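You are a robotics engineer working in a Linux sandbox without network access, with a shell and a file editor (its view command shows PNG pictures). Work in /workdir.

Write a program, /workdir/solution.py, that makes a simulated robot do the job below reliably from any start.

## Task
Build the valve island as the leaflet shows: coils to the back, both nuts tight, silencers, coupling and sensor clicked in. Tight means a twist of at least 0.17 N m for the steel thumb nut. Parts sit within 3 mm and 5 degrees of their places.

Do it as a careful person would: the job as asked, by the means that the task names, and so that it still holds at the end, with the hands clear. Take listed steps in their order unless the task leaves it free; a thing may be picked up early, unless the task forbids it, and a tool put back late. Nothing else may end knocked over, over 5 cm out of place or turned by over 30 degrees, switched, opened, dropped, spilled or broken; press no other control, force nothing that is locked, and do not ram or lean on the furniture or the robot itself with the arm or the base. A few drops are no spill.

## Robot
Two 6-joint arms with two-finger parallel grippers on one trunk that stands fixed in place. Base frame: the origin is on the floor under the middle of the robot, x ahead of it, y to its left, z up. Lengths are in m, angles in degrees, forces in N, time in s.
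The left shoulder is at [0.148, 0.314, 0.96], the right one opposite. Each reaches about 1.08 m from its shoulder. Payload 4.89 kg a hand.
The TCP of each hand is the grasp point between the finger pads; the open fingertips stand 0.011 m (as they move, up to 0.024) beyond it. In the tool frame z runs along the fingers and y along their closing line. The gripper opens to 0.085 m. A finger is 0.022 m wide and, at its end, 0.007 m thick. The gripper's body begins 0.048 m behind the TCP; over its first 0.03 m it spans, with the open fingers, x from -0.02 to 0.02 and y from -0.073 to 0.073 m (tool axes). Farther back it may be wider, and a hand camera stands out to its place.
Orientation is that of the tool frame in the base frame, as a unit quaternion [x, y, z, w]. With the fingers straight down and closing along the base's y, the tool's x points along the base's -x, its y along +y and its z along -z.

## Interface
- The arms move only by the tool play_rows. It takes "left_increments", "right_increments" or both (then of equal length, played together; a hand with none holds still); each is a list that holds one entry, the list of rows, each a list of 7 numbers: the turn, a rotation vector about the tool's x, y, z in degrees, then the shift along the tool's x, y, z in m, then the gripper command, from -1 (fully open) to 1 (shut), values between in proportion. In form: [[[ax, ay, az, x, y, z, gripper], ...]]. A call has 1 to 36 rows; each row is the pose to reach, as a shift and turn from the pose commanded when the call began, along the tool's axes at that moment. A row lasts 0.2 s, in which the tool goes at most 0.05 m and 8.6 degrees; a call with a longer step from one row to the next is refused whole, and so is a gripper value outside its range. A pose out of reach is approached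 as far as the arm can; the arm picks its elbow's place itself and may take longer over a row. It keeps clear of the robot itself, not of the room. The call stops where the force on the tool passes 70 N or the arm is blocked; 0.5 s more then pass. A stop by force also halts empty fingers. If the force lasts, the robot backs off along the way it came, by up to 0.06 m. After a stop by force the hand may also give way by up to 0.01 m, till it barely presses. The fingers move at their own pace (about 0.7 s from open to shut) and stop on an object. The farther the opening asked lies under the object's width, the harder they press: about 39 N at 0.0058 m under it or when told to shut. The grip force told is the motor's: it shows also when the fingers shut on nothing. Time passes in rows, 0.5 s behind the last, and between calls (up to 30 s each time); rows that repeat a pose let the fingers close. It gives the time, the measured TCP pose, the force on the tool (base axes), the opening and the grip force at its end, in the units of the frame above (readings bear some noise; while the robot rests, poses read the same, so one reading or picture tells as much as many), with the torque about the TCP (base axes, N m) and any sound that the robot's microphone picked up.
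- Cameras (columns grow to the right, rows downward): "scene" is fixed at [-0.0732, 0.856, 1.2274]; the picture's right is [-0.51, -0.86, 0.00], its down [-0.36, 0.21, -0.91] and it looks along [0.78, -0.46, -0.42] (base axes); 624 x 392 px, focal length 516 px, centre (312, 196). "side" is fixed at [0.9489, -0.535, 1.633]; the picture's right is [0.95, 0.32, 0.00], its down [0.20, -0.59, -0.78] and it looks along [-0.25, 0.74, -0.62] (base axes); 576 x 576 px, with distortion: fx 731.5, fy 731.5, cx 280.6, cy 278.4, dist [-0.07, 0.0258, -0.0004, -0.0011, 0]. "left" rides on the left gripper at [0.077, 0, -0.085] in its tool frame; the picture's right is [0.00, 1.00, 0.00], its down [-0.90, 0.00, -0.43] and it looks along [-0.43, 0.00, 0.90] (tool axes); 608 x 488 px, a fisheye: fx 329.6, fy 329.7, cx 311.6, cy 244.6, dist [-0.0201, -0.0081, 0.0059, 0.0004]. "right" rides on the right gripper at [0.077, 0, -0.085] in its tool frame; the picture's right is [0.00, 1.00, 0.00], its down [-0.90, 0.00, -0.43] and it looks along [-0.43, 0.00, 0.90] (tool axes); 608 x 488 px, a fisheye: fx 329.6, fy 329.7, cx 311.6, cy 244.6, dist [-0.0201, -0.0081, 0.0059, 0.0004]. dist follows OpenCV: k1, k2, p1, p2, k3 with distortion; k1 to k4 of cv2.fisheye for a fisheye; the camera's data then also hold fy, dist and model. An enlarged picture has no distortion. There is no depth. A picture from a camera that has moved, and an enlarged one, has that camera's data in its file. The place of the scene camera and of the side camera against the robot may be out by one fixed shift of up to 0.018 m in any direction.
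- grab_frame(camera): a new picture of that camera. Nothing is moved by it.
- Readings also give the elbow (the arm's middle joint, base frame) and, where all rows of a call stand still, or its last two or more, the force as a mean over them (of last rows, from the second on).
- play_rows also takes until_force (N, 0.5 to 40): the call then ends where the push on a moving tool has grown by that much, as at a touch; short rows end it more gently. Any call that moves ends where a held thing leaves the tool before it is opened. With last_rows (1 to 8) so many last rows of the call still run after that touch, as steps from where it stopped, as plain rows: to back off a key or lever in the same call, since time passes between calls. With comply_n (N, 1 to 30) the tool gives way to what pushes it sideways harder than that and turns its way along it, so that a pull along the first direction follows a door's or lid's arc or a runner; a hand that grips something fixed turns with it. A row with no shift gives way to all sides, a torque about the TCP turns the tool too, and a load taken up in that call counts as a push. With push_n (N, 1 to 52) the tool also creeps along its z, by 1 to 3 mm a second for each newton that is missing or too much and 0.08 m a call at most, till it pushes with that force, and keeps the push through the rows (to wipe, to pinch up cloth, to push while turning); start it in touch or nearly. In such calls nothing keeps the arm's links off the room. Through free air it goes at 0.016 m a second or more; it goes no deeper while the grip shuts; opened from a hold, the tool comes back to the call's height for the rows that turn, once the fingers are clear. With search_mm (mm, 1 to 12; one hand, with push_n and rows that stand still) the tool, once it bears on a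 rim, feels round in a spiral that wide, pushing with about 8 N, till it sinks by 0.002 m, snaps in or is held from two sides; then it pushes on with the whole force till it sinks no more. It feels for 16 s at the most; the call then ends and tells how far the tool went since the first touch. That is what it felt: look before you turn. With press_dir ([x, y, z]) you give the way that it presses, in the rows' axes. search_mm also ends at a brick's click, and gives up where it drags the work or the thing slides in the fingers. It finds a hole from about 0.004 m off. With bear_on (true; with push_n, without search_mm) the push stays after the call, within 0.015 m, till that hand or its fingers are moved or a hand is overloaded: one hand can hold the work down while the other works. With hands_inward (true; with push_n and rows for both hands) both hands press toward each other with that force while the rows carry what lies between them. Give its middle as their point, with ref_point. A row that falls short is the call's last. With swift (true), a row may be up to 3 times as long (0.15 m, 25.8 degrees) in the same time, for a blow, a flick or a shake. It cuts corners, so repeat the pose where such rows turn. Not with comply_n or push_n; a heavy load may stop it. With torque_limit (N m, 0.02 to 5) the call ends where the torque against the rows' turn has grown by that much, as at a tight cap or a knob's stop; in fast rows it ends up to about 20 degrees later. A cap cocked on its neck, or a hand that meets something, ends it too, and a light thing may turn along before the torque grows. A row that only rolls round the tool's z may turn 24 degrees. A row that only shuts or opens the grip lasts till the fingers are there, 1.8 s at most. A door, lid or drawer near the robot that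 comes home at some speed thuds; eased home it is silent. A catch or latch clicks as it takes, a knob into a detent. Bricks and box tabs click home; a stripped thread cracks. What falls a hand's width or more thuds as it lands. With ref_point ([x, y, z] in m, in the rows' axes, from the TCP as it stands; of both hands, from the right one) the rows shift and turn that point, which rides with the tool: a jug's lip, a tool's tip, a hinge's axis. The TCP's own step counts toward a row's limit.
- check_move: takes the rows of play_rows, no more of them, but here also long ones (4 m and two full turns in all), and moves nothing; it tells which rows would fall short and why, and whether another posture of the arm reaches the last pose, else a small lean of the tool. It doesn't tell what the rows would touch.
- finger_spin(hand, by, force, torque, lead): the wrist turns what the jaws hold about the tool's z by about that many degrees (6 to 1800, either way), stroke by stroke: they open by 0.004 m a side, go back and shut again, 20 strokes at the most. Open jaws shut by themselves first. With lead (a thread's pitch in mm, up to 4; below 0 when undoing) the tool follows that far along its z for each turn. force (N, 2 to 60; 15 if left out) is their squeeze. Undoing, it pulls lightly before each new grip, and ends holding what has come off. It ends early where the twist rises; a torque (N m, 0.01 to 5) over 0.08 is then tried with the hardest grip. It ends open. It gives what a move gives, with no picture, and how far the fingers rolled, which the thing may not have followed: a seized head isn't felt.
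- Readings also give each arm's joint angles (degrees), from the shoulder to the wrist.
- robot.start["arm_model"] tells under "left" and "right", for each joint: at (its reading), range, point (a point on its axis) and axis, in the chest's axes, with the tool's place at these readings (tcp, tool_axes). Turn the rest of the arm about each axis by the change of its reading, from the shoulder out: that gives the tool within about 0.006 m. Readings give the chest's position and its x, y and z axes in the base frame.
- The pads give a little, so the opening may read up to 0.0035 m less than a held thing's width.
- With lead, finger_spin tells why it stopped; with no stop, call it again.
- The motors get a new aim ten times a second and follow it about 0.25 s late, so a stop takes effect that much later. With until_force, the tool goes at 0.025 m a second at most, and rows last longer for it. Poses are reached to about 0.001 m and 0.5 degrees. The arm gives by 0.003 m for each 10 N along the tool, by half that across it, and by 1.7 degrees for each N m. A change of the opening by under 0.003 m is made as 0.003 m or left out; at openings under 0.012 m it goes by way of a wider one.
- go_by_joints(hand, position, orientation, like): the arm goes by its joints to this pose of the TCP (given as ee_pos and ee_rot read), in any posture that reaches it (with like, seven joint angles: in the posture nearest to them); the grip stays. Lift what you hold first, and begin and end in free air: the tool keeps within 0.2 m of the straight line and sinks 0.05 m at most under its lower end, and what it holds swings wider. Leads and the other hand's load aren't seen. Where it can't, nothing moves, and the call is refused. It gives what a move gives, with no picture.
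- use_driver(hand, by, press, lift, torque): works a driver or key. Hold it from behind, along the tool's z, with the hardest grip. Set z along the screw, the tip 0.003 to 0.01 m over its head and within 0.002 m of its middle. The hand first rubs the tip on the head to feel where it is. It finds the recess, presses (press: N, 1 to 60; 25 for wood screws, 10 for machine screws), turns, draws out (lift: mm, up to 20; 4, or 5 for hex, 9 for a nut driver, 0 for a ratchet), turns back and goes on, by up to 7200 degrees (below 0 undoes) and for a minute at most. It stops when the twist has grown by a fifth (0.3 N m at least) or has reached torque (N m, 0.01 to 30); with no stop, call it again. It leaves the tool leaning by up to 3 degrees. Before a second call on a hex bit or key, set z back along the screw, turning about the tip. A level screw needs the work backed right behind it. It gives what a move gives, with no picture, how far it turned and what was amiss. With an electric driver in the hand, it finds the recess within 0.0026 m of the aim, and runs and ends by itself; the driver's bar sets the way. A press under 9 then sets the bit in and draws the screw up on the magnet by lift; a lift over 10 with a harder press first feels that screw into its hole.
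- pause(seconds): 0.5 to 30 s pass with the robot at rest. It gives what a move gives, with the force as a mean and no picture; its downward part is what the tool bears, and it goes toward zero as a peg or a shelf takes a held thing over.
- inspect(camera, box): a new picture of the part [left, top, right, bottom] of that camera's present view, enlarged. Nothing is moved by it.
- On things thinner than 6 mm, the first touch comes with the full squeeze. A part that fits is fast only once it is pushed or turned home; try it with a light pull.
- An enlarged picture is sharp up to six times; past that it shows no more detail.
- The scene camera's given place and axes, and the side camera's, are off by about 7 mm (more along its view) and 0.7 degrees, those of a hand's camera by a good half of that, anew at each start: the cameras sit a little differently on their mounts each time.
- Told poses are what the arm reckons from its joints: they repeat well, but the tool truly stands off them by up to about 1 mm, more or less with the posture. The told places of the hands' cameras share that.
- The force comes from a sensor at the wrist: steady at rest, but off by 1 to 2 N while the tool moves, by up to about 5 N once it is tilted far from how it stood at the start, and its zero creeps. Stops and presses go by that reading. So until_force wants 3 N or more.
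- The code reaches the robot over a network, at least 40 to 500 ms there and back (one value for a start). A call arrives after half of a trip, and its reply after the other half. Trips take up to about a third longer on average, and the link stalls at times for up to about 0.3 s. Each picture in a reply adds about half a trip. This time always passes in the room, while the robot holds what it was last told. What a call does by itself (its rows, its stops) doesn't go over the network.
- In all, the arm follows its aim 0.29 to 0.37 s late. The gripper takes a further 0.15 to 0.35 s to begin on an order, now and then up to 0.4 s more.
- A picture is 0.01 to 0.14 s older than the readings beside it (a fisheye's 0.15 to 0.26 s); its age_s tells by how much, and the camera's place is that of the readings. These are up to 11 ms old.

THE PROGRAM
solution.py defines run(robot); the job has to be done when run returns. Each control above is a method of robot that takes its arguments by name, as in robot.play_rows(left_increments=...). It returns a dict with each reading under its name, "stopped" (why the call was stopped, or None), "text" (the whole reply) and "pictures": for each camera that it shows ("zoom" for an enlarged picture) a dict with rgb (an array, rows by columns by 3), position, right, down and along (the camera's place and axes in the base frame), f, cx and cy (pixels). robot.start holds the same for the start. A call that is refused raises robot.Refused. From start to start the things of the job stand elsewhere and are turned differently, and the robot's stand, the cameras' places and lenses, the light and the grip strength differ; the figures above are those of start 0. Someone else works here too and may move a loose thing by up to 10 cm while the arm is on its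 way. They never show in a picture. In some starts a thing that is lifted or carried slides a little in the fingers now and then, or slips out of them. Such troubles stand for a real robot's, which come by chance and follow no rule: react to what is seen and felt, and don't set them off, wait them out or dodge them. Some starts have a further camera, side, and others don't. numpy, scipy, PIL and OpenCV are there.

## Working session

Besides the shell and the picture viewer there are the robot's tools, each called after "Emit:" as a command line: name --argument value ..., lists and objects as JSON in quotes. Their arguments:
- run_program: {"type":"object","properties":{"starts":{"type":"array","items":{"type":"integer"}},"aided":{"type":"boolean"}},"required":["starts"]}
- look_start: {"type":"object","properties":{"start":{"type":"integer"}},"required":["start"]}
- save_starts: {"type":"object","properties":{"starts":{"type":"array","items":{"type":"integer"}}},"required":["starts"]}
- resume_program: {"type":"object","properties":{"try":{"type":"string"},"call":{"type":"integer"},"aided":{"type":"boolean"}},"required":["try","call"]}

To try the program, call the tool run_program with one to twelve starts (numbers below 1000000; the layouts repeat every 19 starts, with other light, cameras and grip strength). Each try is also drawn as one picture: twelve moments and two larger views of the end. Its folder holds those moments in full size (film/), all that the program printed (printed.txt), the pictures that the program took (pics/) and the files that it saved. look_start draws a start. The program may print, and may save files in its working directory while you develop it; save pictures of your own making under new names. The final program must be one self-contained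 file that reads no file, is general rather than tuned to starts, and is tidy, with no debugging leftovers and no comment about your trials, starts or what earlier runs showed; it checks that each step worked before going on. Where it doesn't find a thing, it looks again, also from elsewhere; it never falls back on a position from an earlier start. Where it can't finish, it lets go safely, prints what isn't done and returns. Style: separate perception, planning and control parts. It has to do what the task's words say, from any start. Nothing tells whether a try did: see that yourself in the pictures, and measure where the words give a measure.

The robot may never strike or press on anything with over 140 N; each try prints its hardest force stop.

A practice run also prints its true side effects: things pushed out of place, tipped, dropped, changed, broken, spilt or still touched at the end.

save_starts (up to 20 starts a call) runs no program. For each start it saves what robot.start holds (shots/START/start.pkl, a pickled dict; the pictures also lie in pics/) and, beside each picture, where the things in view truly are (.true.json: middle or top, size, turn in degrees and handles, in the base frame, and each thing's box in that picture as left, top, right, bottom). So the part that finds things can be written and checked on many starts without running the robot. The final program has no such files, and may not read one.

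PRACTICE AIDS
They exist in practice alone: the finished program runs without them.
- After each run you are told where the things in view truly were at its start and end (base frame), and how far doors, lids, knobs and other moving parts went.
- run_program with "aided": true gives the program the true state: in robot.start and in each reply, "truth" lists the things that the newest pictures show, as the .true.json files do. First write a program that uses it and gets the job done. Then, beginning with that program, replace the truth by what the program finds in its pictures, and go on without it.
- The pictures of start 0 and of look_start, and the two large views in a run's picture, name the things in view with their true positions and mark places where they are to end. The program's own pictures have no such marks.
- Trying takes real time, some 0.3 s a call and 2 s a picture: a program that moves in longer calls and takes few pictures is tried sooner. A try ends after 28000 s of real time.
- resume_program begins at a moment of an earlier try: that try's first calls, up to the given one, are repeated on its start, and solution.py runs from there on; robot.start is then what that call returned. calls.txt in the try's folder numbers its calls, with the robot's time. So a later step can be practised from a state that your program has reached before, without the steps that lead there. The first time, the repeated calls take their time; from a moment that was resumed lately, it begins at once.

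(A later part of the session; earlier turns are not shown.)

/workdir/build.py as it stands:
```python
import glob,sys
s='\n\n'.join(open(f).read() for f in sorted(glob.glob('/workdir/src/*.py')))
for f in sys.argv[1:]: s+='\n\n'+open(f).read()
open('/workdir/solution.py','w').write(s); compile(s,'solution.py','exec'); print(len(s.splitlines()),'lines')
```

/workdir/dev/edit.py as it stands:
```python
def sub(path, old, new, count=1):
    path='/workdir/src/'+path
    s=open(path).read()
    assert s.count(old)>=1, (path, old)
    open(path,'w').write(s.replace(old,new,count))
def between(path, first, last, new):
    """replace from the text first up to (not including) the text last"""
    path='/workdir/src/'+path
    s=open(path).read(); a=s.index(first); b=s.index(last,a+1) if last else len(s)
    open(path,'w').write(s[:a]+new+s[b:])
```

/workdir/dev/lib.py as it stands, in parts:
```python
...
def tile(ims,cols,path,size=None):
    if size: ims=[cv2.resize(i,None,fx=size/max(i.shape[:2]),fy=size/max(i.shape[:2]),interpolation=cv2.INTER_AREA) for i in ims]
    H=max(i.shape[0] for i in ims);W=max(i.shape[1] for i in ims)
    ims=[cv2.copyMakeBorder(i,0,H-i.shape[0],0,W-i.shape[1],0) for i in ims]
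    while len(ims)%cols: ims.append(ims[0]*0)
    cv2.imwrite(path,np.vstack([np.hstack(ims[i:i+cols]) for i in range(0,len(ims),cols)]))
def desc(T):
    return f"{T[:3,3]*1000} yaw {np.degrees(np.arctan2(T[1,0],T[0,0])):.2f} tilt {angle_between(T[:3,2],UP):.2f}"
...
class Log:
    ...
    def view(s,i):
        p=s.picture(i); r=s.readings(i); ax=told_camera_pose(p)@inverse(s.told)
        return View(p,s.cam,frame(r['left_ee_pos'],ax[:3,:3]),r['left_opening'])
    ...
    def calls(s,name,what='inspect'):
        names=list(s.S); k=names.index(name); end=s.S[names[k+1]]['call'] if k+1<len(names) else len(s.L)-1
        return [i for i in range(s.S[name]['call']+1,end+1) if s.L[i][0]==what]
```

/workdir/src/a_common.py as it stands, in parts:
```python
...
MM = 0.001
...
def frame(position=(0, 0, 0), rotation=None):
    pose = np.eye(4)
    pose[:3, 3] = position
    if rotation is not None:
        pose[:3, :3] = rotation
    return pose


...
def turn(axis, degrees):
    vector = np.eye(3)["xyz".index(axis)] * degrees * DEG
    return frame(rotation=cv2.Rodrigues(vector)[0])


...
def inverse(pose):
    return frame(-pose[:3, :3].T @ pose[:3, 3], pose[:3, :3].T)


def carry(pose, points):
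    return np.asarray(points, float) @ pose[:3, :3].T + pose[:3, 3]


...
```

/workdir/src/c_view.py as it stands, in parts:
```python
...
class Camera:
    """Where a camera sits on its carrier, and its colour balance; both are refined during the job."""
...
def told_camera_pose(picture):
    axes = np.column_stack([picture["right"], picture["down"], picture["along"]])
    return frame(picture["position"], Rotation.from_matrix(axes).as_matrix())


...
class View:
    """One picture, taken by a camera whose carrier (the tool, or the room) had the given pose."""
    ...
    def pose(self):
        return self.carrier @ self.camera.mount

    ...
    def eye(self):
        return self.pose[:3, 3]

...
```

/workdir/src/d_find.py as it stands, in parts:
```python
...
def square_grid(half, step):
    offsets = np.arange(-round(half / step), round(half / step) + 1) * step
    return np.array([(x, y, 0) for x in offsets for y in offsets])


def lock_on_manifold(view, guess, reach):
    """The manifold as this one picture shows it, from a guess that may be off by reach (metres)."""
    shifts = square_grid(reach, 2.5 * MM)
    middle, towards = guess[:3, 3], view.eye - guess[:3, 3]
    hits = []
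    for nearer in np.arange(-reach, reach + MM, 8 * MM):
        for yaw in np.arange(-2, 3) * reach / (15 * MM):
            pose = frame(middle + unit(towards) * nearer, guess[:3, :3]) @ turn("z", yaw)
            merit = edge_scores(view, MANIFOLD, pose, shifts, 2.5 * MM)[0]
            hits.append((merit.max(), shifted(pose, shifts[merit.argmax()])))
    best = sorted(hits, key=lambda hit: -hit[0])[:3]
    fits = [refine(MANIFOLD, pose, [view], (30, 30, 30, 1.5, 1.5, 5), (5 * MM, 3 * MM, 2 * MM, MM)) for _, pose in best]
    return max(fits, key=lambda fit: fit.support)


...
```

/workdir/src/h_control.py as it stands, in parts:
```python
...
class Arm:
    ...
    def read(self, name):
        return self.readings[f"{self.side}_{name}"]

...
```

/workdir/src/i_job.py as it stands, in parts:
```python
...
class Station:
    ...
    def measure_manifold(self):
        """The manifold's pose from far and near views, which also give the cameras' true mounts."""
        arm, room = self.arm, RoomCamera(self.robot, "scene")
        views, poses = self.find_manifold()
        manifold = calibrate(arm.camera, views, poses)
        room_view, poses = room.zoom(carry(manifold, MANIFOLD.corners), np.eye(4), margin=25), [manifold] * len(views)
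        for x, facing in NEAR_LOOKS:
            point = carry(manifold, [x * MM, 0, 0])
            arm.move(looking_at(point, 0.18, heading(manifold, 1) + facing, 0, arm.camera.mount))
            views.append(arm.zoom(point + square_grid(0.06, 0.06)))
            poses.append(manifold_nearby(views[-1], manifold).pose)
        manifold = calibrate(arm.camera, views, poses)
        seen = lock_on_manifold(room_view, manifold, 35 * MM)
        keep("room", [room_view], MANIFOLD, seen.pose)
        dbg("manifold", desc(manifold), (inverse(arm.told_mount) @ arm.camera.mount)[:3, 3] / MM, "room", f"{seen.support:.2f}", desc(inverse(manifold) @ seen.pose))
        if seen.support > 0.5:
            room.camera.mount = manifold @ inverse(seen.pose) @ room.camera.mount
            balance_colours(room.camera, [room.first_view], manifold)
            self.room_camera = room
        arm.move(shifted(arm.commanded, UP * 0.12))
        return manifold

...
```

```bash
cd /workdir && ls runs/013_start1022 runs/013_start1022/pics | head -40; cat runs/013_start1022/dbg.txt | cut -c1-220 | head -40; grep -h "^manifold" runs/013_*/dbg.txt | cut -c1-200
```

```text
runs/013_start1022:
calls.txt
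dbg.txt
film
film.png
k001_room.jpg
log.pkl
pics
printed.txt
snap.pkl
solution.py

runs/013_start1022/pics:
000_left.json
000_left.png
000_right.json
000_right.png
000_scene.json
000_scene.png
000_side.json
000_side.png
004_zoom.json
004_zoom.png
007_zoom.json
007_zoom.png
010_zoom.json
010_zoom.png
013_zoom.json
013_zoom.png
016_zoom.json
016_zoom.png
017_zoom.json
017_zoom.png
020_zoom.json
020_zoom.png
023_zoom.json
023_zoom.png
025_zoom.json
025_zoom.png
030_left.json
lock 1.00
lock 1.00
lock 1.00
lock 1.00
lock 0.99
manifold [684.3 507.5 753.6] yaw -45.1 tilt 0.0 [ 0.02 -2.29 -5.26] room 0.55 [ 14.4 -40.2  -0.6] yaw 0.4 tilt 3.6
Traceback (most recent call last):
  File "solution.py", line 2207, in run
    try: _real_run(Recorder(robot))
         ~~~~~~~~~^^^^^^^^^^^^^^^^^
  File "solution.py", line 2139, in run
    fitter.build(steps)
    ~~~~~~~~~~~~^^^^^^^
  File "solution.py", line 2119, in build
    self.get_bearings()
    ~~~~~~~~~~~~~~~~~^^
  File "solution.py", line 1716, in get_bearings
    self.scene.search(survey)
    ~~~~~~~~~~~~~~~~~^^^^^^^^
  File "solution.py", line 1047, in search
    fits = self.candidates(kind, top, floors, known, len(lost), thorough)
  File "solution.py", line 1055, in candidates
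    found = distinct(kind, resting_fits(kind, kind.rests[:1], top, floors, known, count), self.manifold, known)
  File "solution.py", line 989, in distinct
    for fit in sorted(fits, key=lambda fit: -fit.rating):
               ~~~~~~^^^^^^^^^^^^^^^^^^^^^^^^^^^^^^^^^^^
  File "solution.py", line 974, in resting_fits
    for way in [rest] + kind.rests[:1] * (kind.shape.is_round and rest[2, 2] < 0.9):
                        ~~~~~~~~~~~~~~~^~~~~~~~~~~~~~~~~~~~~~~~~~~~~~~~~~~~~~~~~~~~
TypeError: can't multiply sequence by non-int of type 'numpy.bool'

manifold [684.8 508.5 754.1] yaw -45.1 tilt 0.0 [-3.08 -4.03  5.28] room 0.99 [-3.2  5.1 -1.5] yaw -0.1 tilt 0.4
manifold [684.4 507.8 753.6] yaw -45.2 tilt 0.0 [ -1.72  -2.07 -11.15] room 0.98 [ 2.5 10.7  1.3] yaw -0.1 tilt 0.1
manifold [614.  437.7 753.8] yaw -45.1 tilt 0.0 [-0.26 -0.38  1.63] room 1.00 [  0.  -17.8   0.7] yaw 0.4 tilt 0.5
manifold [683.7 508.  753.3] yaw -44.9 tilt 0.0 [-0.01 -2.2  -4.17] room 0.98 [-1.8 17.3 -1.2] yaw 0.2 tilt 0.3
manifold [684.2 507.5 753.4] yaw -45.2 tilt 0.0 [ 2.51  1.23 -9.67] room 0.99 [-26.4  -2.7   6.7] yaw 0.5 tilt 0.5
manifold [684.3 507.5 753.6] yaw -45.1 tilt 0.0 [ 0.02 -2.29 -5.26] room 0.55 [ 14.4 -40.2  -0.6] yaw 0.4 tilt 3.6
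manifold [684.4 507.6 753.7] yaw -45.1 tilt 0.0 [ 3.01  3.45 -1.35] room 0.99 [-6.3 -8.9 -6. ] yaw 0.5 tilt 0.8
manifold [684.4 507.4 753.8] yaw -44.8 tilt 0.0 [-0.83 -0.52  6.75] room 1.00 [  0.8  16.  -13.1] yaw -0.9 tilt 0.8
```

View /workdir/runs/013_start1022/k001_room.jpg

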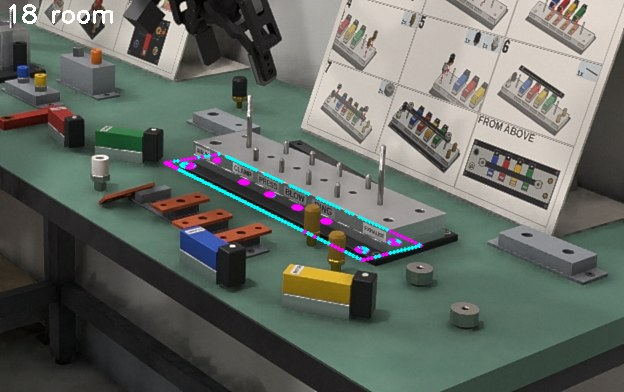

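```bash
cd /workdir && python3 - <<'E'
exec(open('dev/edit.py').read())
sub('d_find.py',"    shifts = square_grid(reach, 2.5 * MM)\n    middle, towards","    shifts = square_grid(reach, 2.5 * MM) @ view.pose[:3, :3].T\n    middle, towards")
sub('i_job.py',"if seen.support > 0.5:","if seen.support > 0.85:")
E
cat > dev/t16.py <<'E'
exec(open('/workdir/dev/lib.py').read())
def dbg(*a): pass
for d in sorted(glob.glob('runs/013_*')):
    L=pickle.load(open(d+'/log.pkl','rb'))
    files={int(cv2.imread(f).astype(np.int64).sum()):f for f in glob.glob(d+'/pics/*.png')}
    i=[i for i,l in enumerate(L) if l[0]=='inspect' and l[1]['camera']=='scene'][0]
    p=dict(L[i][2]['pictures']['zoom']); p['rgb']=cv2.imread(files[p['rgb']])[...,::-1].copy()
    cam=Camera(told_camera_pose(L[0][2]['pictures']['scene']))
    v=View(p,cam,np.eye(4))
    M=frame([.6138,.4376,.754] if int(d[-4:])%19 in(4,5,7) else [.6845,.508,.754])@turn('z',-45)
    t=time.time(); f=lock_on_manifold(v,M,40*MM)
    print(d,f"{f.support:.2f}",desc(inverse(M)@f.pose),time.time()-t, cam.mount[:3,3])
E
python3 dev/t16.py
```

```text
runs/013_start1008 0.99 [-3.54  5.7  -1.54] yaw -0.22 tilt 0.43 2.103975534439087 [ 0.95 -0.38  1.12]
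runs/013_start1009 0.98 [ 3.21 10.14  1.1 ] yaw -0.31 tilt 0.15 1.9776582717895508 [ 0.87 -0.39  1.08]
runs/013_start1011 1.00 [  0.1  -17.57   0.5 ] yaw 0.32 tilt 0.51 2.0177953243255615 [ 0.98 -0.3   1.1 ]
runs/013_start1016 0.98 [-1.13 17.23 -2.52] yaw 0.30 tilt 0.25 2.159214973449707 [-0.16  0.89  1.18]
runs/013_start1021 0.99 [-28.06  -4.09   6.78] yaw 0.41 tilt 0.52 2.188753604888916 [-0.5   0.93  1.2 ]
runs/013_start1022 0.98 [20.33 -9.67 24.23] yaw -1.00 tilt 0.61 2.096064805984497 [ 0.76 -0.77  1.22]
runs/013_start1023 0.99 [-5.55 -9.03 -6.56] yaw 0.42 tilt 0.79 2.0893654823303223 [-0.19  0.84  1.12]
runs/013_start1025 1.00 [ -0.5   17.06 -14.23] yaw -0.57 tilt 0.68 2.0715930461883545 [ 0.73 -0.38  1.11]
```

```bash
cd /workdir && python3 - <<'E'
exec(open('dev/edit.py').read())
sub('i_job.py',"lock_on_manifold(room_view, manifold, 35 * MM)","lock_on_manifold(room_view, manifold, 42 * MM)")
E
python3 build.py dev/log.py; python3 -m pyflakes solution.py 2>&1 | head; cat dev/det.py; cat > dev/names.py <<'E'
import ast,sys,builtins,symtable
src=open(sys.argv[1] if len(sys.argv)>1 else '/workdir/solution.py').read()
top=symtable.symtable(src,'s','exec')
defined={s.get_name() for s in top.get_symbols() if s.is_assigned() or s.is_imported() or s.is_namespace()}|set(dir(builtins))
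used=set()
def walk(t):
    for s in t.get_symbols():
        if s.is_global() and s.is_referenced():
            used.add(s.get_name())
            if s.get_name() not in defined: print('undefined',s.get_name(),'in',t.get_name())
    for c in t.get_children(): walk(c)
walk(top)
used|={s.get_name() for s in top.get_symbols() if s.is_referenced()}
print('unused:',sorted(defined-used-set(dir(builtins))))
tree=ast.parse(src)
attrs={n.attr for n in ast.walk(tree) if isinstance(n,ast.Attribute)}
print('unused methods:',[f.name for c in ast.walk(tree) if isinstance(c,ast.ClassDef) for f in c.body if isinstance(f,ast.FunctionDef) and f.name not in attrs and not f.name.startswith('__')])
E
python3 dev/names.py
```

```text
2211 lines
python3.13: No module named pyflakes
exec(open('/workdir/dev/lib.py').read())
def dbg(*a): print('     ',*a)
for d in sys.argv[1:]:
    if glob.glob(d+'/survey.pkl'):
        M,cam,V,T=survey_of(d); V=V[5:]
    else:
        L=Log(d); V=[L.view(i) for i in range(1,L.S['gasket 1']['call']+1) if L.L[i][0]=='grab_frame']; M,cam=L.M,L.cam; T=truth_of(int(d.split('start')[-1]))
    balance_colours(cam,V,M); t0=time.time()
    sc=Scene(M,find_leaflet(V,M).pose); sc.search(V); bad=[]
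    for p in sc.parts:
        if p.pose is None: bad.append(p.kind.name+' LOST'); continue
        t,e=truth_err(p.kind,p.pose,T); tilt=angle_between(p.pose[:3,2],UP)
        if t is None or np.linalg.norm(e)>4 or abs(tilt-t['tilt'])>7: bad.append(f"{p.kind.name} e{np.linalg.norm(e):.0f} t{tilt:.0f}/{t and t['tilt']}")
    print(int(d.split('start')[-1])%19,d,f'{time.time()-t0:.0f}s',bad,flush=True)
    pickle.dump((M,sc.leaflet,[(p.kind.name,p.pose) for p in sc.parts if p.pose is not None]),open(d+'/det.pkl','wb'))
unused: ['PAD_LENGTH', '_sys', 'valve']
unused methods: []
```

```bash
cd /workdir && timeout 500 python3 dev/det.py runs/012_start1024 runs/012_start1009 2>&1 | tail
```

```text
      search thumb nut True 0.68 [242.68 267.39 -22.44] yaw 10.16 tilt 86.08
17 runs/012_start1024 40s ['coupling e4 t0/0', 'thumb nut e10 t86/0']
2 runs/012_start1009 26s ['thumb nut e5 t0/0']
```

Emit:
run_program --starts '[1008,1009,1011,1016,1021,1022,1023,1025]' --aided true

```text
start 1008: the program ran to its end; ended at 1202 s after 417 calls; force stops 0; side effects: none; picture: runs/014_start1008/film.png
truly, at the start (base frame, m): valve gasket middle [0.483, 0.503, 0.722], turned -60.0 degrees; blue valve middle [0.724, 0.318, 0.74], turned 43.0 degrees; valve gasket middle [0.559, 0.447, 0.736], turned -29.0 degrees; red valve middle [0.439, 0.577, 0.74], turned -133.0 degrees; valve gasket middle [0.59, 0.404, 0.736], turned -45.0 degrees; yellow valve middle [0.996, 0.454, 0.74], turned -140.0 degrees; valve gasket middle [0.666, 0.357, 0.722], turned -37.0 degrees; green valve middle [0.582, 0.854, 0.74], turned -39.0 degrees; hold down bar middle [0.742, 0.571, 0.725], turned -50.0 degrees; steel thumb nut middle [0.793, 0.244, 0.728], turned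 -161.0 degrees; steel thumb nut middle [0.812, 0.3, 0.728], turned 41.0 degrees; exhaust silencer middle [0.784, 0.33, 0.741], turned 104.0 degrees; exhaust silencer middle [0.934, 0.331, 0.741], turned -123.0 degrees; supply coupling middle [0.435, 0.668, 0.739], turned -122.0 degrees; pressure sensor middle [0.503, 0.633, 0.742], turned 18.0 degrees; clamp arm middle [0.308, 0.725, 0.727], turned -45.0 degrees
truly, at the end (base frame, m): valve gasket middle [0.732, 0.46, 0.756], turned -45.0 degrees; blue valve middle [0.643, 0.561, 0.778], turned -45.0 degrees; valve gasket middle [0.637, 0.555, 0.756], turned -45.0 degrees; red valve middle [0.675, 0.53, 0.778], turned -46.0 degrees; valve gasket middle [0.669, 0.524, 0.756], turned -45.0 degrees; yellow valve middle [0.707, 0.499, 0.778], turned -46.0 degrees; valve gasket middle [0.701, 0.492, 0.756], turned -45.0 degrees; green valve middle [0.739, 0.467, 0.778], turned -45.0 degrees; hold down bar middle [0.684, 0.508, 0.797], turned -45.0 degrees; steel thumb nut middle [0.608, 0.584, 0.81], turned -128.0 degrees; steel thumb nut middle [0.761, 0.431, 0.81], turned 108.0 degrees; exhaust silencer middle [0.801, 0.422, 0.763], turned 75.0 degrees; exhaust silencer middle [0.77, 0.391, 0.763], turned -165.0 degrees; supply coupling middle [0.568, 0.593, 0.761], turned -166.0 degrees; pressure sensor middle [0.599, 0.624, 0.764], turned 74.0 degrees; leaflet middle [0.824, 0.687, 0.863], turned -47.0 degrees

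start 1009: the program ran to its end; ended at 2021 s after 920 calls; force stops 0; side effects: none; picture: runs/014_start1009/film.png
truly, at the start (base frame, m): valve gasket middle [0.511, 0.508, 0.724], turned -57.0 degrees; blue valve middle [0.783, 0.267, 0.74], turned 140.0 degrees; valve gasket middle [0.545, 0.437, 0.736], turned -38.0 degrees; red valve middle [0.378, 0.594, 0.74], turned -128.0 degrees; valve gasket middle [0.594, 0.411, 0.736], turned -51.0 degrees; yellow valve middle [0.687, 0.311, 0.74], turned 156.0 degrees; valve gasket middle [0.618, 0.332, 0.724], turned -63.0 degrees; green valve middle [0.444, 0.638, 0.74], turned 167.0 degrees; hold down bar middle [0.731, 0.59, 0.725], turned -40.0 degrees; steel thumb nut middle [0.777, 0.189, 0.728], turned 62.0 degrees; steel thumb nut middle [1.013, 0.51, 0.728], turned 4.0 degrees; exhaust silencer middle [0.908, 0.274, 0.741], turned -20.0 degrees; exhaust silencer middle [0.706, 0.386, 0.741], turned 142.0 degrees; supply coupling middle [0.436, 0.786, 0.739], turned 123.0 degrees; pressure sensor middle [0.546, 0.804, 0.742], turned -138.0 degrees; clamp arm middle [0.308, 0.725, 0.727], turned -45.0 degrees
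truly, at the end (base frame, m): valve gasket middle [0.733, 0.46, 0.756], turned 135.0 degrees; blue valve middle [0.643, 0.562, 0.778], turned -45.0 degrees; valve gasket middle [0.637, 0.556, 0.756], turned -45.0 degrees; red valve middle [0.675, 0.531, 0.778], turned -45.0 degrees; valve gasket middle [0.669, 0.523, 0.756], turned -45.0 degrees; yellow valve middle [0.707, 0.499, 0.778], turned -45.0 degrees; valve gasket middle [0.7, 0.492, 0.756], turned -45.0 degrees; green valve middle [0.739, 0.466, 0.778], turned -45.0 degrees; hold down bar middle [0.445, 0.75, 0.725], turned 45.0 degrees; steel thumb nut middle [0.777, 0.189, 0.728], turned 62.0 degrees; steel thumb nut middle [1.013, 0.51, 0.728], turned 4.0 degrees; exhaust silencer middle [0.77, 0.391, 0.763], turned 16.0 degrees; exhaust silencer middle [0.801, 0.422, 0.763], turned 133.0 degrees; supply coupling middle [0.351, 0.781, 0.73], turned 90.0 degrees; pressure sensor middle [0.599, 0.624, 0.764], turned 138.0 degrees; leaflet middle [0.827, 0.681, 0.863], turned -44.0 degrees
sensor: stopped in row 4 (left hand): the held thing left the tool; the commanded pose is now the measured one
coupling: the fingers did not close on the coupling as planned
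coupling: no loose coupling was found
coupling: no loose coupling was found
coupling: no loose coupling was found
coupling: no loose coupling was found
coupling: no loose coupling was found
coupling: no loose coupling was found
coupling: no loose coupling was found
coupling: no loose coupling was found
coupling: no loose coupling was found
coupling: no loose coupling was found
coupling: no loose coupling was found
coupling: no loose coupling was found
coupling: no loose coupling was found
Stopped: the coupling could not be built in.
Not done: coupling, hold-down bar, left nut, right nut, tightening the nuts

start 1011: the program ran to its end; ended at 1354 s after 451 calls; force stops 0; side effects: none; picture: runs/014_start1011/film.png
truly, at the start (base frame, m): valve gasket middle [0.447, 0.437, 0.725], turned -47.0 degrees; blue valve middle [0.716, 0.245, 0.74], turned -80.0 degrees; valve gasket middle [0.482, 0.369, 0.736], turned -52.0 degrees; red valve middle [0.38, 0.579, 0.74], turned -67.0 degrees; valve gasket middle [0.524, 0.338, 0.736], turned -49.0 degrees; yellow valve middle [0.634, 0.157, 0.74], turned 47.0 degrees; valve gasket middle [0.557, 0.253, 0.722], turned -58.0 degrees; green valve middle [0.359, 0.681, 0.74], turned -27.0 degrees; hold down bar middle [0.706, 0.519, 0.725], turned -46.0 degrees; steel thumb nut middle [0.816, 0.221, 0.728], turned 123.0 degrees; steel thumb nut middle [0.639, 0.519, 0.728], turned 88.0 degrees; exhaust silencer middle [0.59, 0.532, 0.749], turned 50.0 degrees; exhaust silencer middle [0.619, 0.322, 0.741], turned 128.0 degrees; supply coupling middle [0.394, 0.463, 0.739], turned -103.0 degrees; pressure sensor middle [0.426, 0.51, 0.742], turned 56.0 degrees; clamp arm middle [0.237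, 0.654, 0.727], turned -45.0 degrees
truly, at the end (base frame, m): valve gasket middle [0.662, 0.39, 0.756], turned -45.0 degrees; blue valve middle [0.572, 0.492, 0.778], turned -45.0 degrees; valve gasket middle [0.597, 0.453, 0.756], turned -45.0 degrees; red valve middle [0.604, 0.46, 0.778], turned -45.0 degrees; valve gasket middle [0.567, 0.485, 0.756], turned -45.0 degrees; yellow valve middle [0.636, 0.428, 0.778], turned -45.0 degrees; valve gasket middle [0.63, 0.422, 0.756], turned -45.0 degrees; green valve middle [0.669, 0.396, 0.778], turned -45.0 degrees; hold down bar middle [0.614, 0.438, 0.797], turned -45.0 degrees; steel thumb nut middle [0.537, 0.513, 0.81], turned 31.0 degrees; steel thumb nut middle [0.69, 0.361, 0.809], turned 151.0 degrees; exhaust silencer middle [0.699, 0.32, 0.763], turned -45.0 degrees; exhaust silencer middle [0.73, 0.352, 0.763], turned 135.0 degrees; supply coupling middle [0.497, 0.523, 0.761], turned -159.0 degrees; pressure sensor middle [0.528, 0.554, 0.764], turned 138.0 degrees; leaflet middle [0.789, 0.58, 0.863], turned -44.0 degrees
left nut: the thumb nut slipped out of the fingers

start 1016: the program ran to its end; ended at 1264 s after 437 calls; force stops 0; side effects: none; picture: runs/014_start1016/film.png
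truly, at the start (base frame, m): valve gasket middle [0.507, 0.453, 0.732], turned -38.0 degrees; blue valve middle [1.03, 0.423, 0.74], turned 134.0 degrees; valve gasket middle [0.575, 0.463, 0.732], turned -44.0 degrees; red valve middle [0.48, 0.59, 0.74], turned 111.0 degrees; valve gasket middle [0.585, 0.399, 0.736], turned -51.0 degrees; yellow valve middle [0.809, 0.326, 0.74], turned -38.0 degrees; valve gasket middle [0.63, 0.374, 0.736], turned -28.0 degrees; green valve middle [0.424, 0.736, 0.74], turned -9.0 degrees; hold down bar middle [0.762, 0.585, 0.725], turned -45.0 degrees; steel thumb nut middle [0.819, 0.219, 0.728], turned -9.0 degrees; steel thumb nut middle [0.892, 0.278, 0.728], turned -118.0 degrees; exhaust silencer middle [0.697, 0.307, 0.741], turned 89.0 degrees; exhaust silencer middle [0.946, 0.325, 0.741], turned 64.0 degrees; supply coupling middle [0.753, 0.521, 0.747], turned -49.0 degrees; pressure sensor middle [0.524, 0.682, 0.742], turned 179.0 degrees; clamp arm middle [0.308, 0.725, 0.727], turned -45.0 degrees
truly, at the end (base frame, m): valve gasket middle [0.732, 0.461, 0.756], turned -45.0 degrees; blue valve middle [0.644, 0.563, 0.778], turned -45.0 degrees; valve gasket middle [0.7, 0.492, 0.756], turned -45.0 degrees; red valve middle [0.676, 0.531, 0.778], turned -45.0 degrees; valve gasket middle [0.669, 0.524, 0.756], turned -45.0 degrees; yellow valve middle [0.707, 0.499, 0.778], turned -45.0 degrees; valve gasket middle [0.637, 0.555, 0.756], turned -45.0 degrees; green valve middle [0.739, 0.467, 0.778], turned -45.0 degrees; hold down bar middle [0.685, 0.509, 0.797], turned -45.0 degrees; steel thumb nut middle [0.608, 0.584, 0.81], turned 68.0 degrees; steel thumb nut middle [0.761, 0.431, 0.809],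 turned 53.0 degrees; exhaust silencer middle [0.77, 0.391, 0.763], turned 73.0 degrees; exhaust silencer middle [0.801, 0.422, 0.763], turned 15.0 degrees; supply coupling middle [0.568, 0.593, 0.761], turned -39.0 degrees; pressure sensor middle [0.599, 0.624, 0.764], turned -106.0 degrees; leaflet middle [0.874, 0.626, 0.863], turned -47.0 degrees
right nut: the fingers did not close on the thumb nut as planned

start 1021: the program ran to its end; ended at 1665 s after 434 calls; force stops 0; side effects: none; picture: runs/014_start1021/film.png
truly, at the start (base frame, m): valve gasket middle [0.468, 0.509, 0.722], turned -56.0 degrees; blue valve middle [0.858, 0.21, 0.74], turned -20.0 degrees; valve gasket middle [0.547, 0.438, 0.736], turned -36.0 degrees; red valve middle [0.381, 0.563, 0.74], turned -50.0 degrees; valve gasket middle [0.591, 0.405, 0.736], turned -42.0 degrees; yellow valve middle [0.79, 0.276, 0.74], turned 127.0 degrees; valve gasket middle [0.625, 0.366, 0.736], turned -45.0 degrees; green valve middle [0.451, 0.757, 0.74], turned -39.0 degrees; hold down bar middle [0.729, 0.561, 0.725], turned 136.0 degrees; steel thumb nut middle [0.696, 0.371, 0.728], turned -108.0 degrees; steel thumb nut middle [0.585, 0.313, 0.728], turned 157.0 degrees; exhaust silencer middle [0.677, 0.288, 0.741], turned -137.0 degrees; exhaust silencer middle [0.637, 0.301, 0.741], turned 71.0 degrees; supply coupling middle [0.501, 0.613, 0.739], turned 35.0 degrees; pressure sensor middle [0.559, 0.661, 0.742], turned -115.0 degrees; leaflet middle [0.773, 0.67, 0.863], turned -46.0 degrees
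truly, at the end (base frame, m): valve gasket middle [0.732, 0.461, 0.756], turned 135.0 degrees; blue valve middle [0.644, 0.562, 0.778], turned -45.0 degrees; valve gasket middle [0.637, 0.555, 0.756], turned -45.0 degrees; red valve middle [0.676, 0.53, 0.778], turned -45.0 degrees; valve gasket middle [0.7, 0.492, 0.756], turned -45.0 degrees; yellow valve middle [0.707, 0.499, 0.778], turned -45.0 degrees; valve gasket middle [0.669, 0.524, 0.756], turned -45.0 degrees; green valve middle [0.739, 0.467, 0.778], turned -45.0 degrees; hold down bar middle [0.729, 0.561, 0.725], turned 136.0 degrees; steel thumb nut middle [0.696, 0.371, 0.728], turned -108.0 degrees; steel thumb nut middle [0.585, 0.313, 0.728], turned 157.0 degrees; exhaust silencer middle [0.77, 0.391, 0.763], turned -165.0 degrees; exhaust silencer middle [0.801, 0.422, 0.763], turned 19.0 degrees; supply coupling middle [0.568, 0.593, 0.761], turned 10.0 degrees; pressure sensor middle [0.599, 0.624, 0.764], turned -45.0 degrees; leaflet middle [0.773, 0.67, 0.863], turned -46.0 degrees
making room: the hand cannot get at the hold-down bar
making room: the hand cannot get at the hold-down bar
making room: the hand cannot get at the hold-down bar
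making room: the hand cannot get at the hold-down bar
making room: the hand cannot get at the hold-down bar
making room: the hand cannot get at the hold-down bar
making room: the hand cannot get at the hold-down bar
making room: the hand cannot get at the hold-down bar
hold-down bar: the hand cannot get at the hold-down bar
hold-down bar: the hand cannot get at the hold-down bar
hold-down bar: the hand cannot get at the hold-down bar
hold-down bar: the hand cannot get at the hold-down bar
hold-down bar: the hand cannot get at the hold-down bar
hold-down bar: the hand cannot get at the hold-down bar
hold-down bar: the hand cannot get at the hold-down bar
hold-down bar: the hand cannot get at the hold-down bar
hold-down bar: the hand cannot get at the hold-down bar
hold-down bar: the hand cannot get at the hold-down bar
hold-down bar: the hand cannot get at the hold-down bar
hold-down bar: the hand cannot get at the hold-down bar
hold-down bar: the hand cannot get at the hold-down bar
hold-down bar: the hand cannot get at the hold-down bar
Stopped: the hold-down bar could not be built in.
Not done: hold-down bar, left nut, right nut, tightening the nuts

start 1022: the program ran to its end; ended at 1488 s after 458 calls; force stops 0; side effects: none; picture: runs/014_start1022/film.png
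truly, at the start (base frame, m): valve gasket middle [0.488, 0.469, 0.731], turned -53.0 degrees; blue valve middle [0.607, 0.303, 0.74], turned -137.0 degrees; valve gasket middle [0.553, 0.441, 0.736], turned -45.0 degrees; red valve middle [0.369, 0.661, 0.74], turned -146.0 degrees; valve gasket middle [0.583, 0.398, 0.736], turned -44.0 degrees; yellow valve middle [0.721, 0.247, 0.74], turned -102.0 degrees; valve gasket middle [0.626, 0.368, 0.736], turned -45.0 degrees; green valve middle [0.461, 0.612, 0.74], turned -101.0 degrees; hold down bar middle [0.723, 0.593, 0.725], turned 125.0 degrees; steel thumb nut middle [0.839, 0.243, 0.728], turned 97.0 degrees; steel thumb nut middle [0.801, 0.322, 0.728], turned 172.0 degrees; exhaust silencer middle [0.695, 0.392, 0.741], turned -52.0 degrees; exhaust silencer middle [0.723, 0.328, 0.741], turned 13.0 degrees; supply coupling middle [0.451, 0.503, 0.739], turned -33.0 degrees; pressure sensor middle [0.564, 0.848, 0.742], turned -99.0 degrees
truly, at the end (base frame, m): valve gasket middle [0.732, 0.46, 0.756], turned 135.0 degrees; blue valve middle [0.643, 0.562, 0.778], turned -45.0 degrees; valve gasket middle [0.669, 0.524, 0.756], turned -45.0 degrees; red valve middle [0.675, 0.53, 0.778], turned -45.0 degrees; valve gasket middle [0.637, 0.556, 0.756], turned -45.0 degrees; yellow valve middle [0.707, 0.498, 0.778], turned -45.0 degrees; valve gasket middle [0.701, 0.492, 0.756], turned -45.0 degrees; green valve middle [0.739, 0.466, 0.778], turned -46.0 degrees; hold down bar middle [0.685, 0.508, 0.797], turned 135.0 degrees; steel thumb nut middle [0.761, 0.431, 0.81], turned -155.0 degrees; steel thumb nut middle [0.608, 0.584, 0.81], turned -158.0 degrees; exhaust silencer middle [0.801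, 0.422, 0.763], turned -104.0 degrees; exhaust silencer middle [0.77, 0.391, 0.763], turned 14.0 degrees; supply coupling middle [0.568, 0.594, 0.761], turned -40.0 degrees; pressure sensor middle [0.599, 0.624, 0.764], turned -45.0 degrees; leaflet middle [0.849, 0.657, 0.863], turned -48.0 degrees
gasket 4: stopped in row 9 (left hand): the held thing left the tool; the commanded pose is now the measured one
yellow valve: the yellow valve is not where it was seen

start 1023: the program ran to its end; ended at 1298 s after 435 calls; force stops 0; side effects: none; picture: runs/014_start1023/film.png
truly, at the start (base frame, m): valve gasket middle [0.49, 0.457, 0.732], turned -48.0 degrees; blue valve middle [0.865, 0.339, 0.74], turned -166.0 degrees; valve gasket middle [0.543, 0.435, 0.736], turned -51.0 degrees; red valve middle [0.497, 0.579, 0.74], turned -122.0 degrees; valve gasket middle [0.601, 0.414, 0.736], turned -43.0 degrees; yellow valve middle [0.71, 0.293, 0.74], turned 123.0 degrees; valve gasket middle [0.623, 0.364, 0.736], turned -41.0 degrees; green valve middle [0.473, 0.695, 0.74], turned 85.0 degrees; hold down bar middle [0.765, 0.562, 0.725], turned -41.0 degrees; steel thumb nut middle [0.71, 0.362, 0.728], turned -51.0 degrees; steel thumb nut middle [0.85, 0.263, 0.728], turned -180.0 degrees; exhaust silencer middle [1.05, 0.415, 0.741], turned -97.0 degrees; exhaust silencer middle [0.65, 0.301, 0.741], turned 162.0 degrees; supply coupling middle [0.599, 0.829, 0.739], turned -23.0 degrees; pressure sensor middle [0.582, 0.509, 0.742], turned -167.0 degrees; clamp arm middle [0.308, 0.725, 0.727], turned -45.0 degrees
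truly, at the end (base frame, m): valve gasket middle [0.669, 0.524, 0.756], turned -45.0 degrees; blue valve middle [0.643, 0.562, 0.778], turned -45.0 degrees; valve gasket middle [0.732, 0.461, 0.756], turned -45.0 degrees; red valve middle [0.675, 0.53, 0.778], turned -45.0 degrees; valve gasket middle [0.7, 0.492, 0.756], turned -45.0 degrees; yellow valve middle [0.707, 0.499, 0.778], turned -45.0 degrees; valve gasket middle [0.637, 0.556, 0.756], turned -45.0 degrees; green valve middle [0.739, 0.467, 0.778], turned -45.0 degrees; hold down bar middle [0.684, 0.507, 0.797], turned -45.0 degrees; steel thumb nut middle [0.761, 0.431, 0.81], turned -1.0 degrees; steel thumb nut middle [0.608, 0.584, 0.81], turned -133.0 degrees; exhaust silencer middle [0.77, 0.391, 0.763], turned -104.0 degrees; exhaust silencer middle [0.801, 0.422, 0.763], turned 135.0 degrees; supply coupling middle [0.568, 0.593, 0.761], turned -110.0 degrees; pressure sensor middle [0.599, 0.624, 0.764], turned -104.0 degrees; leaflet middle [0.865, 0.637, 0.863], turned -46.0 degrees
blue valve: the blue valve is not where it was seen

start 1025: the program ran to its end; ended at 1275 s after 434 calls; force stops 0; side effects: none; picture: runs/014_start1025/film.png
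truly, at the start (base frame, m): valve gasket middle [0.525, 0.489, 0.736], turned -48.0 degrees; blue valve middle [0.77, 0.181, 0.74], turned 52.0 degrees; valve gasket middle [0.572, 0.456, 0.734], turned -50.0 degrees; red valve middle [0.479, 0.574, 0.74], turned 169.0 degrees; valve gasket middle [0.571, 0.392, 0.734], turned -52.0 degrees; yellow valve middle [0.752, 0.292, 0.74], turned 136.0 degrees; valve gasket middle [0.621, 0.364, 0.736], turned -48.0 degrees; green valve middle [0.425, 0.71, 0.74], turned -79.0 degrees; hold down bar middle [0.748, 0.582, 0.725], turned -34.0 degrees; steel thumb nut middle [0.845, 0.379, 0.728], turned 157.0 degrees; steel thumb nut middle [0.701, 0.367, 0.728], turned 110.0 degrees; exhaust silencer middle [0.87, 0.48, 0.741], turned -172.0 degrees; exhaust silencer middle [0.828, 0.271, 0.741], turned -165.0 degrees; supply coupling middle [0.626, 0.451, 0.739], turned 130.0 degrees; pressure sensor middle [0.335, 0.593, 0.742], turned 14.0 degrees; clamp arm middle [0.308, 0.725, 0.727], turned -45.0 degrees
truly, at the end (base frame, m): valve gasket middle [0.668, 0.523, 0.756], turned -45.0 degrees; blue valve middle [0.643, 0.562, 0.778], turned -45.0 degrees; valve gasket middle [0.637, 0.555, 0.756], turned -45.0 degrees; red valve middle [0.675, 0.53, 0.778], turned -45.0 degrees; valve gasket middle [0.733, 0.46, 0.756], turned -45.0 degrees; yellow valve middle [0.707, 0.499, 0.778], turned -45.0 degrees; valve gasket middle [0.701, 0.492, 0.756], turned -45.0 degrees; green valve middle [0.739, 0.466, 0.778], turned -45.0 degrees; hold down bar middle [0.685, 0.508, 0.797], turned -45.0 degrees; steel thumb nut middle [0.608, 0.584, 0.81], turned -109.0 degrees; steel thumb nut middle [0.761, 0.431, 0.81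], turned -177.0 degrees; exhaust silencer middle [0.801, 0.422, 0.763], turned 135.0 degrees; exhaust silencer middle [0.77, 0.391, 0.763], turned -104.0 degrees; supply coupling middle [0.568, 0.593, 0.761], turned 68.0 degrees; pressure sensor middle [0.599, 0.624, 0.764], turned 16.0 degrees; leaflet middle [0.844, 0.667, 0.863], turned -45.0 degrees
yellow valve: the fingers did not close on the yellow valve as planned
```

```bash
cd /workdir; awk '/^== sensor/,0' runs/014_start1009/dbg.txt | cut -c1-230 | head -70
```

```text
== sensor  call 262 t 550 cpu 91 rss 279
close sensor 0.93 s0.93 c0.96 [545.9 804.  719.1] yaw -46.5 tilt 0.1 moved [-0.1   0.68  0.06] ERR [-0.13 -0.11 -0.95] tyaw -138.0 ttilt 0
plan cost 0.4 w21 lean 0 [ 0.    0.   48.03] True
shut 20.6 30.3 [-0.3, -0.2, 0.8] [-0.74 -0.25  0.48]
   #271 play_rows {} -> r 4: the held thing left the tool; the commanded pose is now the measu {}
TROUBLE stopped in row 4 (left hand): the held thing left the tool; the commanded pose is now the measured one
search sensor False 0.72 [-307.7  110.2  -34.6] yaw -2.0 tilt 0.0
close sensor 0.87 s0.87 c0.90 [544.4 803.8 719. ] yaw -45.9 tilt 0.0 moved [-0.55  0.26  0.23] ERR [-0.94  0.17 -1.03] tyaw -135.0 ttilt 0
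plan cost 0.5 w21 lean 0 [ 0.    0.   48.03] True
shut 20.6 29.7 [-0.2, 0.2, 0.8] [-0.39 -0.13  0.1 ]
   still 0.79 slid 0.82
in hand 0.79 s0.79 c0.97 [-0.14 -0.29  1.38] [ 0.4  -1.42 -0.02] ERR [ 0.28  0.16 -0.32] tyaw 138.0 ttilt 1 base s0.86 seen 0.15
   #294 play_rows {'until_force': 6} -> r 14: TOUCH; the commanded pose now lies on the row's line, as far alo {}
down [0.4  0.33 1.4 ] [0.1, 0.3, 1.7]
   #298 play_rows {'until_force': 4} -> r 12: TOUCH; the commanded pose now lies on the row's line, as far alo {}
top [0.23 0.03 1.69]
   #299 play_rows {'push_n': 32} ->  {'heard': 'snap'}
pressed [0.23 0.03 0.19] [-6.0, -2.7, 31.8]
placed 0.88 [ 0.16 -0.49 -0.65] [ 0.09 -0.34  0.02] ERR [ 0.07  0.46 -0.47] tyaw 138.0 ttilt 0
== coupling  call 304 t 638 cpu 97 rss 279
close coupling 0.97 s0.97 c0.99 [436.  786.6 719.4] yaw -27.3 tilt 0.0 moved [-0.06  0.12  0.68] ERR [-0.47  0.43 -0.57] tyaw 123.0 ttilt 0
plan cost 0.3 w19 lean 0 [ 0.    0.   45.11] True
shut 0.0 22.8 [0.6, 0.6, 0.5] [-0.53  0.24 -0.16]
TROUBLE the fingers did not close on the coupling as planned
search coupling True 0.31 [364.9 247.2 -25.5] yaw 173.8 tilt 88.5
search coupling False 0.15 [366.2 -12.5 -32.1] yaw 0.3 tilt 0.0
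search coupling True 0.24 [368.6  10.9 -28.3] yaw 7.6 tilt 90.0
TROUBLE no loose coupling was found
search coupling True 0.30 [370.5 197.5 -29.9] yaw -178.3 tilt 82.2
search coupling False 0.20 [88.  -4.5 24.1] yaw -0.7 tilt 0.0
search coupling True 0.25 [368.7 -30.1 -28. ] yaw 173.1 tilt 90.0
TROUBLE no loose coupling was found
search coupling True 0.31 [369.6 203.9 -29.2] yaw -177.3 tilt 81.5
search coupling False 0.13 [366.9 -10.8 -33.9] yaw -0.0 tilt 0.0
search coupling True 0.23 [366.9  59.8 -27.3] yaw 8.5 tilt 90.0
TROUBLE no loose coupling was found
search coupling True 0.32 [365.6 246.1 -25.3] yaw 173.2 tilt 90.0
search coupling False 0.19 [87.9 -4.6 24.7] yaw 0.6 tilt 0.0
search coupling True 0.22 [368.1  21.3 -28.8] yaw 171.5 tilt 90.0
search coupling False 0.21 [-120.3    5.8    8. ] yaw -2.1 tilt 0.0
search coupling True 0.21 [-120.3    5.8    8. ] yaw -2.1 tilt 0.0
TROUBLE no loose coupling was found
search coupling True 0.30 [368.8 197.6 -28.7] yaw -178.1 tilt 82.2
search coupling False 0.19 [88.  -4.6 24.5] yaw 0.8 tilt 0.0
search coupling True 0.26 [366.1  59.4 -26.3] yaw 8.2 tilt 90.0
search coupling False 0.22 [-114.4  -13.1    2.6] yaw -0.3 tilt 0.0
search coupling True 0.22 [-114.4  -13.1    2.6] yaw -0.3 tilt 0.0
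TROUBLE no loose coupling was found
search coupling True 0.32 [365.9 247.  -26.5] yaw 171.7 tilt 89.8
search coupling False 0.18 [87.9 -4.3 24.2] yaw -0.4 tilt 0.0
search coupling True 0.22 [372.1 182.5 -24. ] yaw -169.6 tilt 83.9
search coupling False 0.22 [-121.3    5.6    7.8] yaw -0.8 tilt 0.0
search coupling True 0.22 [-121.3    5.6    7.8] yaw -0.8 tilt 0.0
TROUBLE no loose coupling was found
search coupling True 0.33 [365.8 246.6 -26.1] yaw 172.3 tilt 89.6
search coupling False 0.19 [87.8 -4.8 24.6] yaw 0.4 tilt 0.0
search coupling True 0.23 [367.7 -29.8 -27.9] yaw 172.1 tilt 90.0
TROUBLE no loose coupling was found
search coupling True 0.32 [365.2 249.5 -25.9] yaw 171.1 tilt 90.0
search coupling False 0.17 [87.8 -5.  24.1] yaw 0.5 tilt 0.0
search coupling True 0.25 [366.3  20.3 -24.7] yaw 171.8 tilt 93.5
TROUBLE no loose coupling was found
search coupling True 0.33 [365.5 246.8 -25.8] yaw 173.3 tilt 89.0
search coupling False 0.18 [87.8 -4.6 24.1] yaw -0.5 tilt 0.0
search coupling True 0.27 [368.6  22.  -27.3] yaw 171.8 tilt 92.5
TROUBLE no loose coupling was found
search coupling True 0.30 [369.7 214.2 -29.2] yaw -177.4 tilt 81.2
search coupling False 0.15 [365.7 -12.7 -31.1] yaw 0.3 tilt 0.0
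search coupling True 0.15 [365.7 -12.7 -31.1] yaw 0.3 tilt 0.0
TROUBLE no loose coupling was found
```

```bash
cd /workdir && grep -n "hold-down\|^== blue\|^manifold" runs/014_start1021/dbg.txt | cut -c1-230 | head -12; ls runs/014_start1021/k*close* | head -12
```

```text
6:manifold [684.3 507.5 753.7] yaw -45.2 tilt 0.0 [ 2.7   1.38 -9.98] room 0.99 [-27.9  -3.5   7. ] yaw 0.6 tilt 0.5
41:close hold-down bar 0.98 s0.98 c1.00 [728.8 560.6 719.4] yaw -44.4 tilt 0.1 moved [ 0.03  0.63 -0.36] ERR [ 0.16 -0.43 -0.64] tyaw 136.0 ttilt 0
42:TROUBLE the hand cannot get at the hold-down bar
43:close hold-down bar 0.99 s0.99 c1.00 [728.7 560.6 719.3] yaw -44.4 tilt 0.2 moved [-0.08  0.01 -0.11] ERR [ 0.1  -0.48 -0.75] tyaw 136.0 ttilt 0
44:TROUBLE the hand cannot get at the hold-down bar
45:close hold-down bar 0.97 s0.97 c1.00 [728.7 560.4 719.2] yaw -44.4 tilt 0.2 moved [ 0.01 -0.14 -0.1 ] ERR [ 0.2  -0.57 -0.85] tyaw 136.0 ttilt 0
46:TROUBLE the hand cannot get at the hold-down bar
47:close hold-down bar 0.96 s0.96 c1.00 [728.9 560.7 719.1] yaw -44.5 tilt 0.2 moved [ 0.15  0.26 -0.09] ERR [ 0.11 -0.28 -0.94] tyaw 136.0 ttilt 0
48:TROUBLE the hand cannot get at the hold-down bar
49:close hold-down bar 0.98 s0.98 c1.00 [728.9 560.7 718.9] yaw -44.4 tilt 0.2 moved [ 0.01 -0.   -0.2 ] ERR [ 0.13 -0.27 -1.14] tyaw 136.0 ttilt 0
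50:TROUBLE the hand cannot get at the hold-down bar
51:close hold-down bar 0.98 s0.98 c1.00 [728.7 560.5 719.3] yaw -44.4 tilt 0.2 moved [-0.15 -0.25  0.42] ERR [ 0.2  -0.55 -0.72] tyaw 136.0 ttilt 0
runs/014_start1021/k002_close.jpg
runs/014_start1021/k003_close.jpg
runs/014_start1021/k008_close.jpg
runs/014_start1021/k009_close.jpg
runs/014_start1021/k014_close.jpg
runs/014_start1021/k015_close.jpg
runs/014_start1021/k020_close.jpg
runs/014_start1021/k021_close.jpg
runs/014_start1021/k026_close.jpg
runs/014_start1021/k027_close.jpg
runs/014_start1021/k028_close.jpg
runs/014_start1021/k029_close.jpg
```

```bash
cd /workdir && cat > dev/t17.py <<'E'
exec(open('/workdir/dev/lib.py').read())
def dbg(*a): pass
L=Log('runs/014_start1009')
idx=L.calls('coupling','grab_frame')[:8]
print(idx)
ims=[L.view(i).rgb[...,::-1] for i in idx[:4]]
L2=Log('runs/014_start1021')
i=L2.calls('gasket 4')[-3:]
ims+=[L2.view(j).rgb[...,::-1] for j in i[-2:]]
tile(ims,3,'/tmp/m.png',size=600)
print(carry(inverse(L.M),[0.351,0.781,0.73])*1000, carry(inverse(L.M),[0.445,0.75,0.725])*1000, carry(inverse(L2.M),[0.729,0.561,0.725])*1000, desc(inverse(L2.M)@L2.leaf))
E
python3 dev/t17.py
```

```text
[315, 317, 319, 321, 323, 325, 327, 329]
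[-428.92  -42.94  -23.33] [-340.55    1.65  -28.33] [ -6.51  69.43 -28.68] [-54.33 104.7  -32.02] yaw -1.25 tilt 20.82
```

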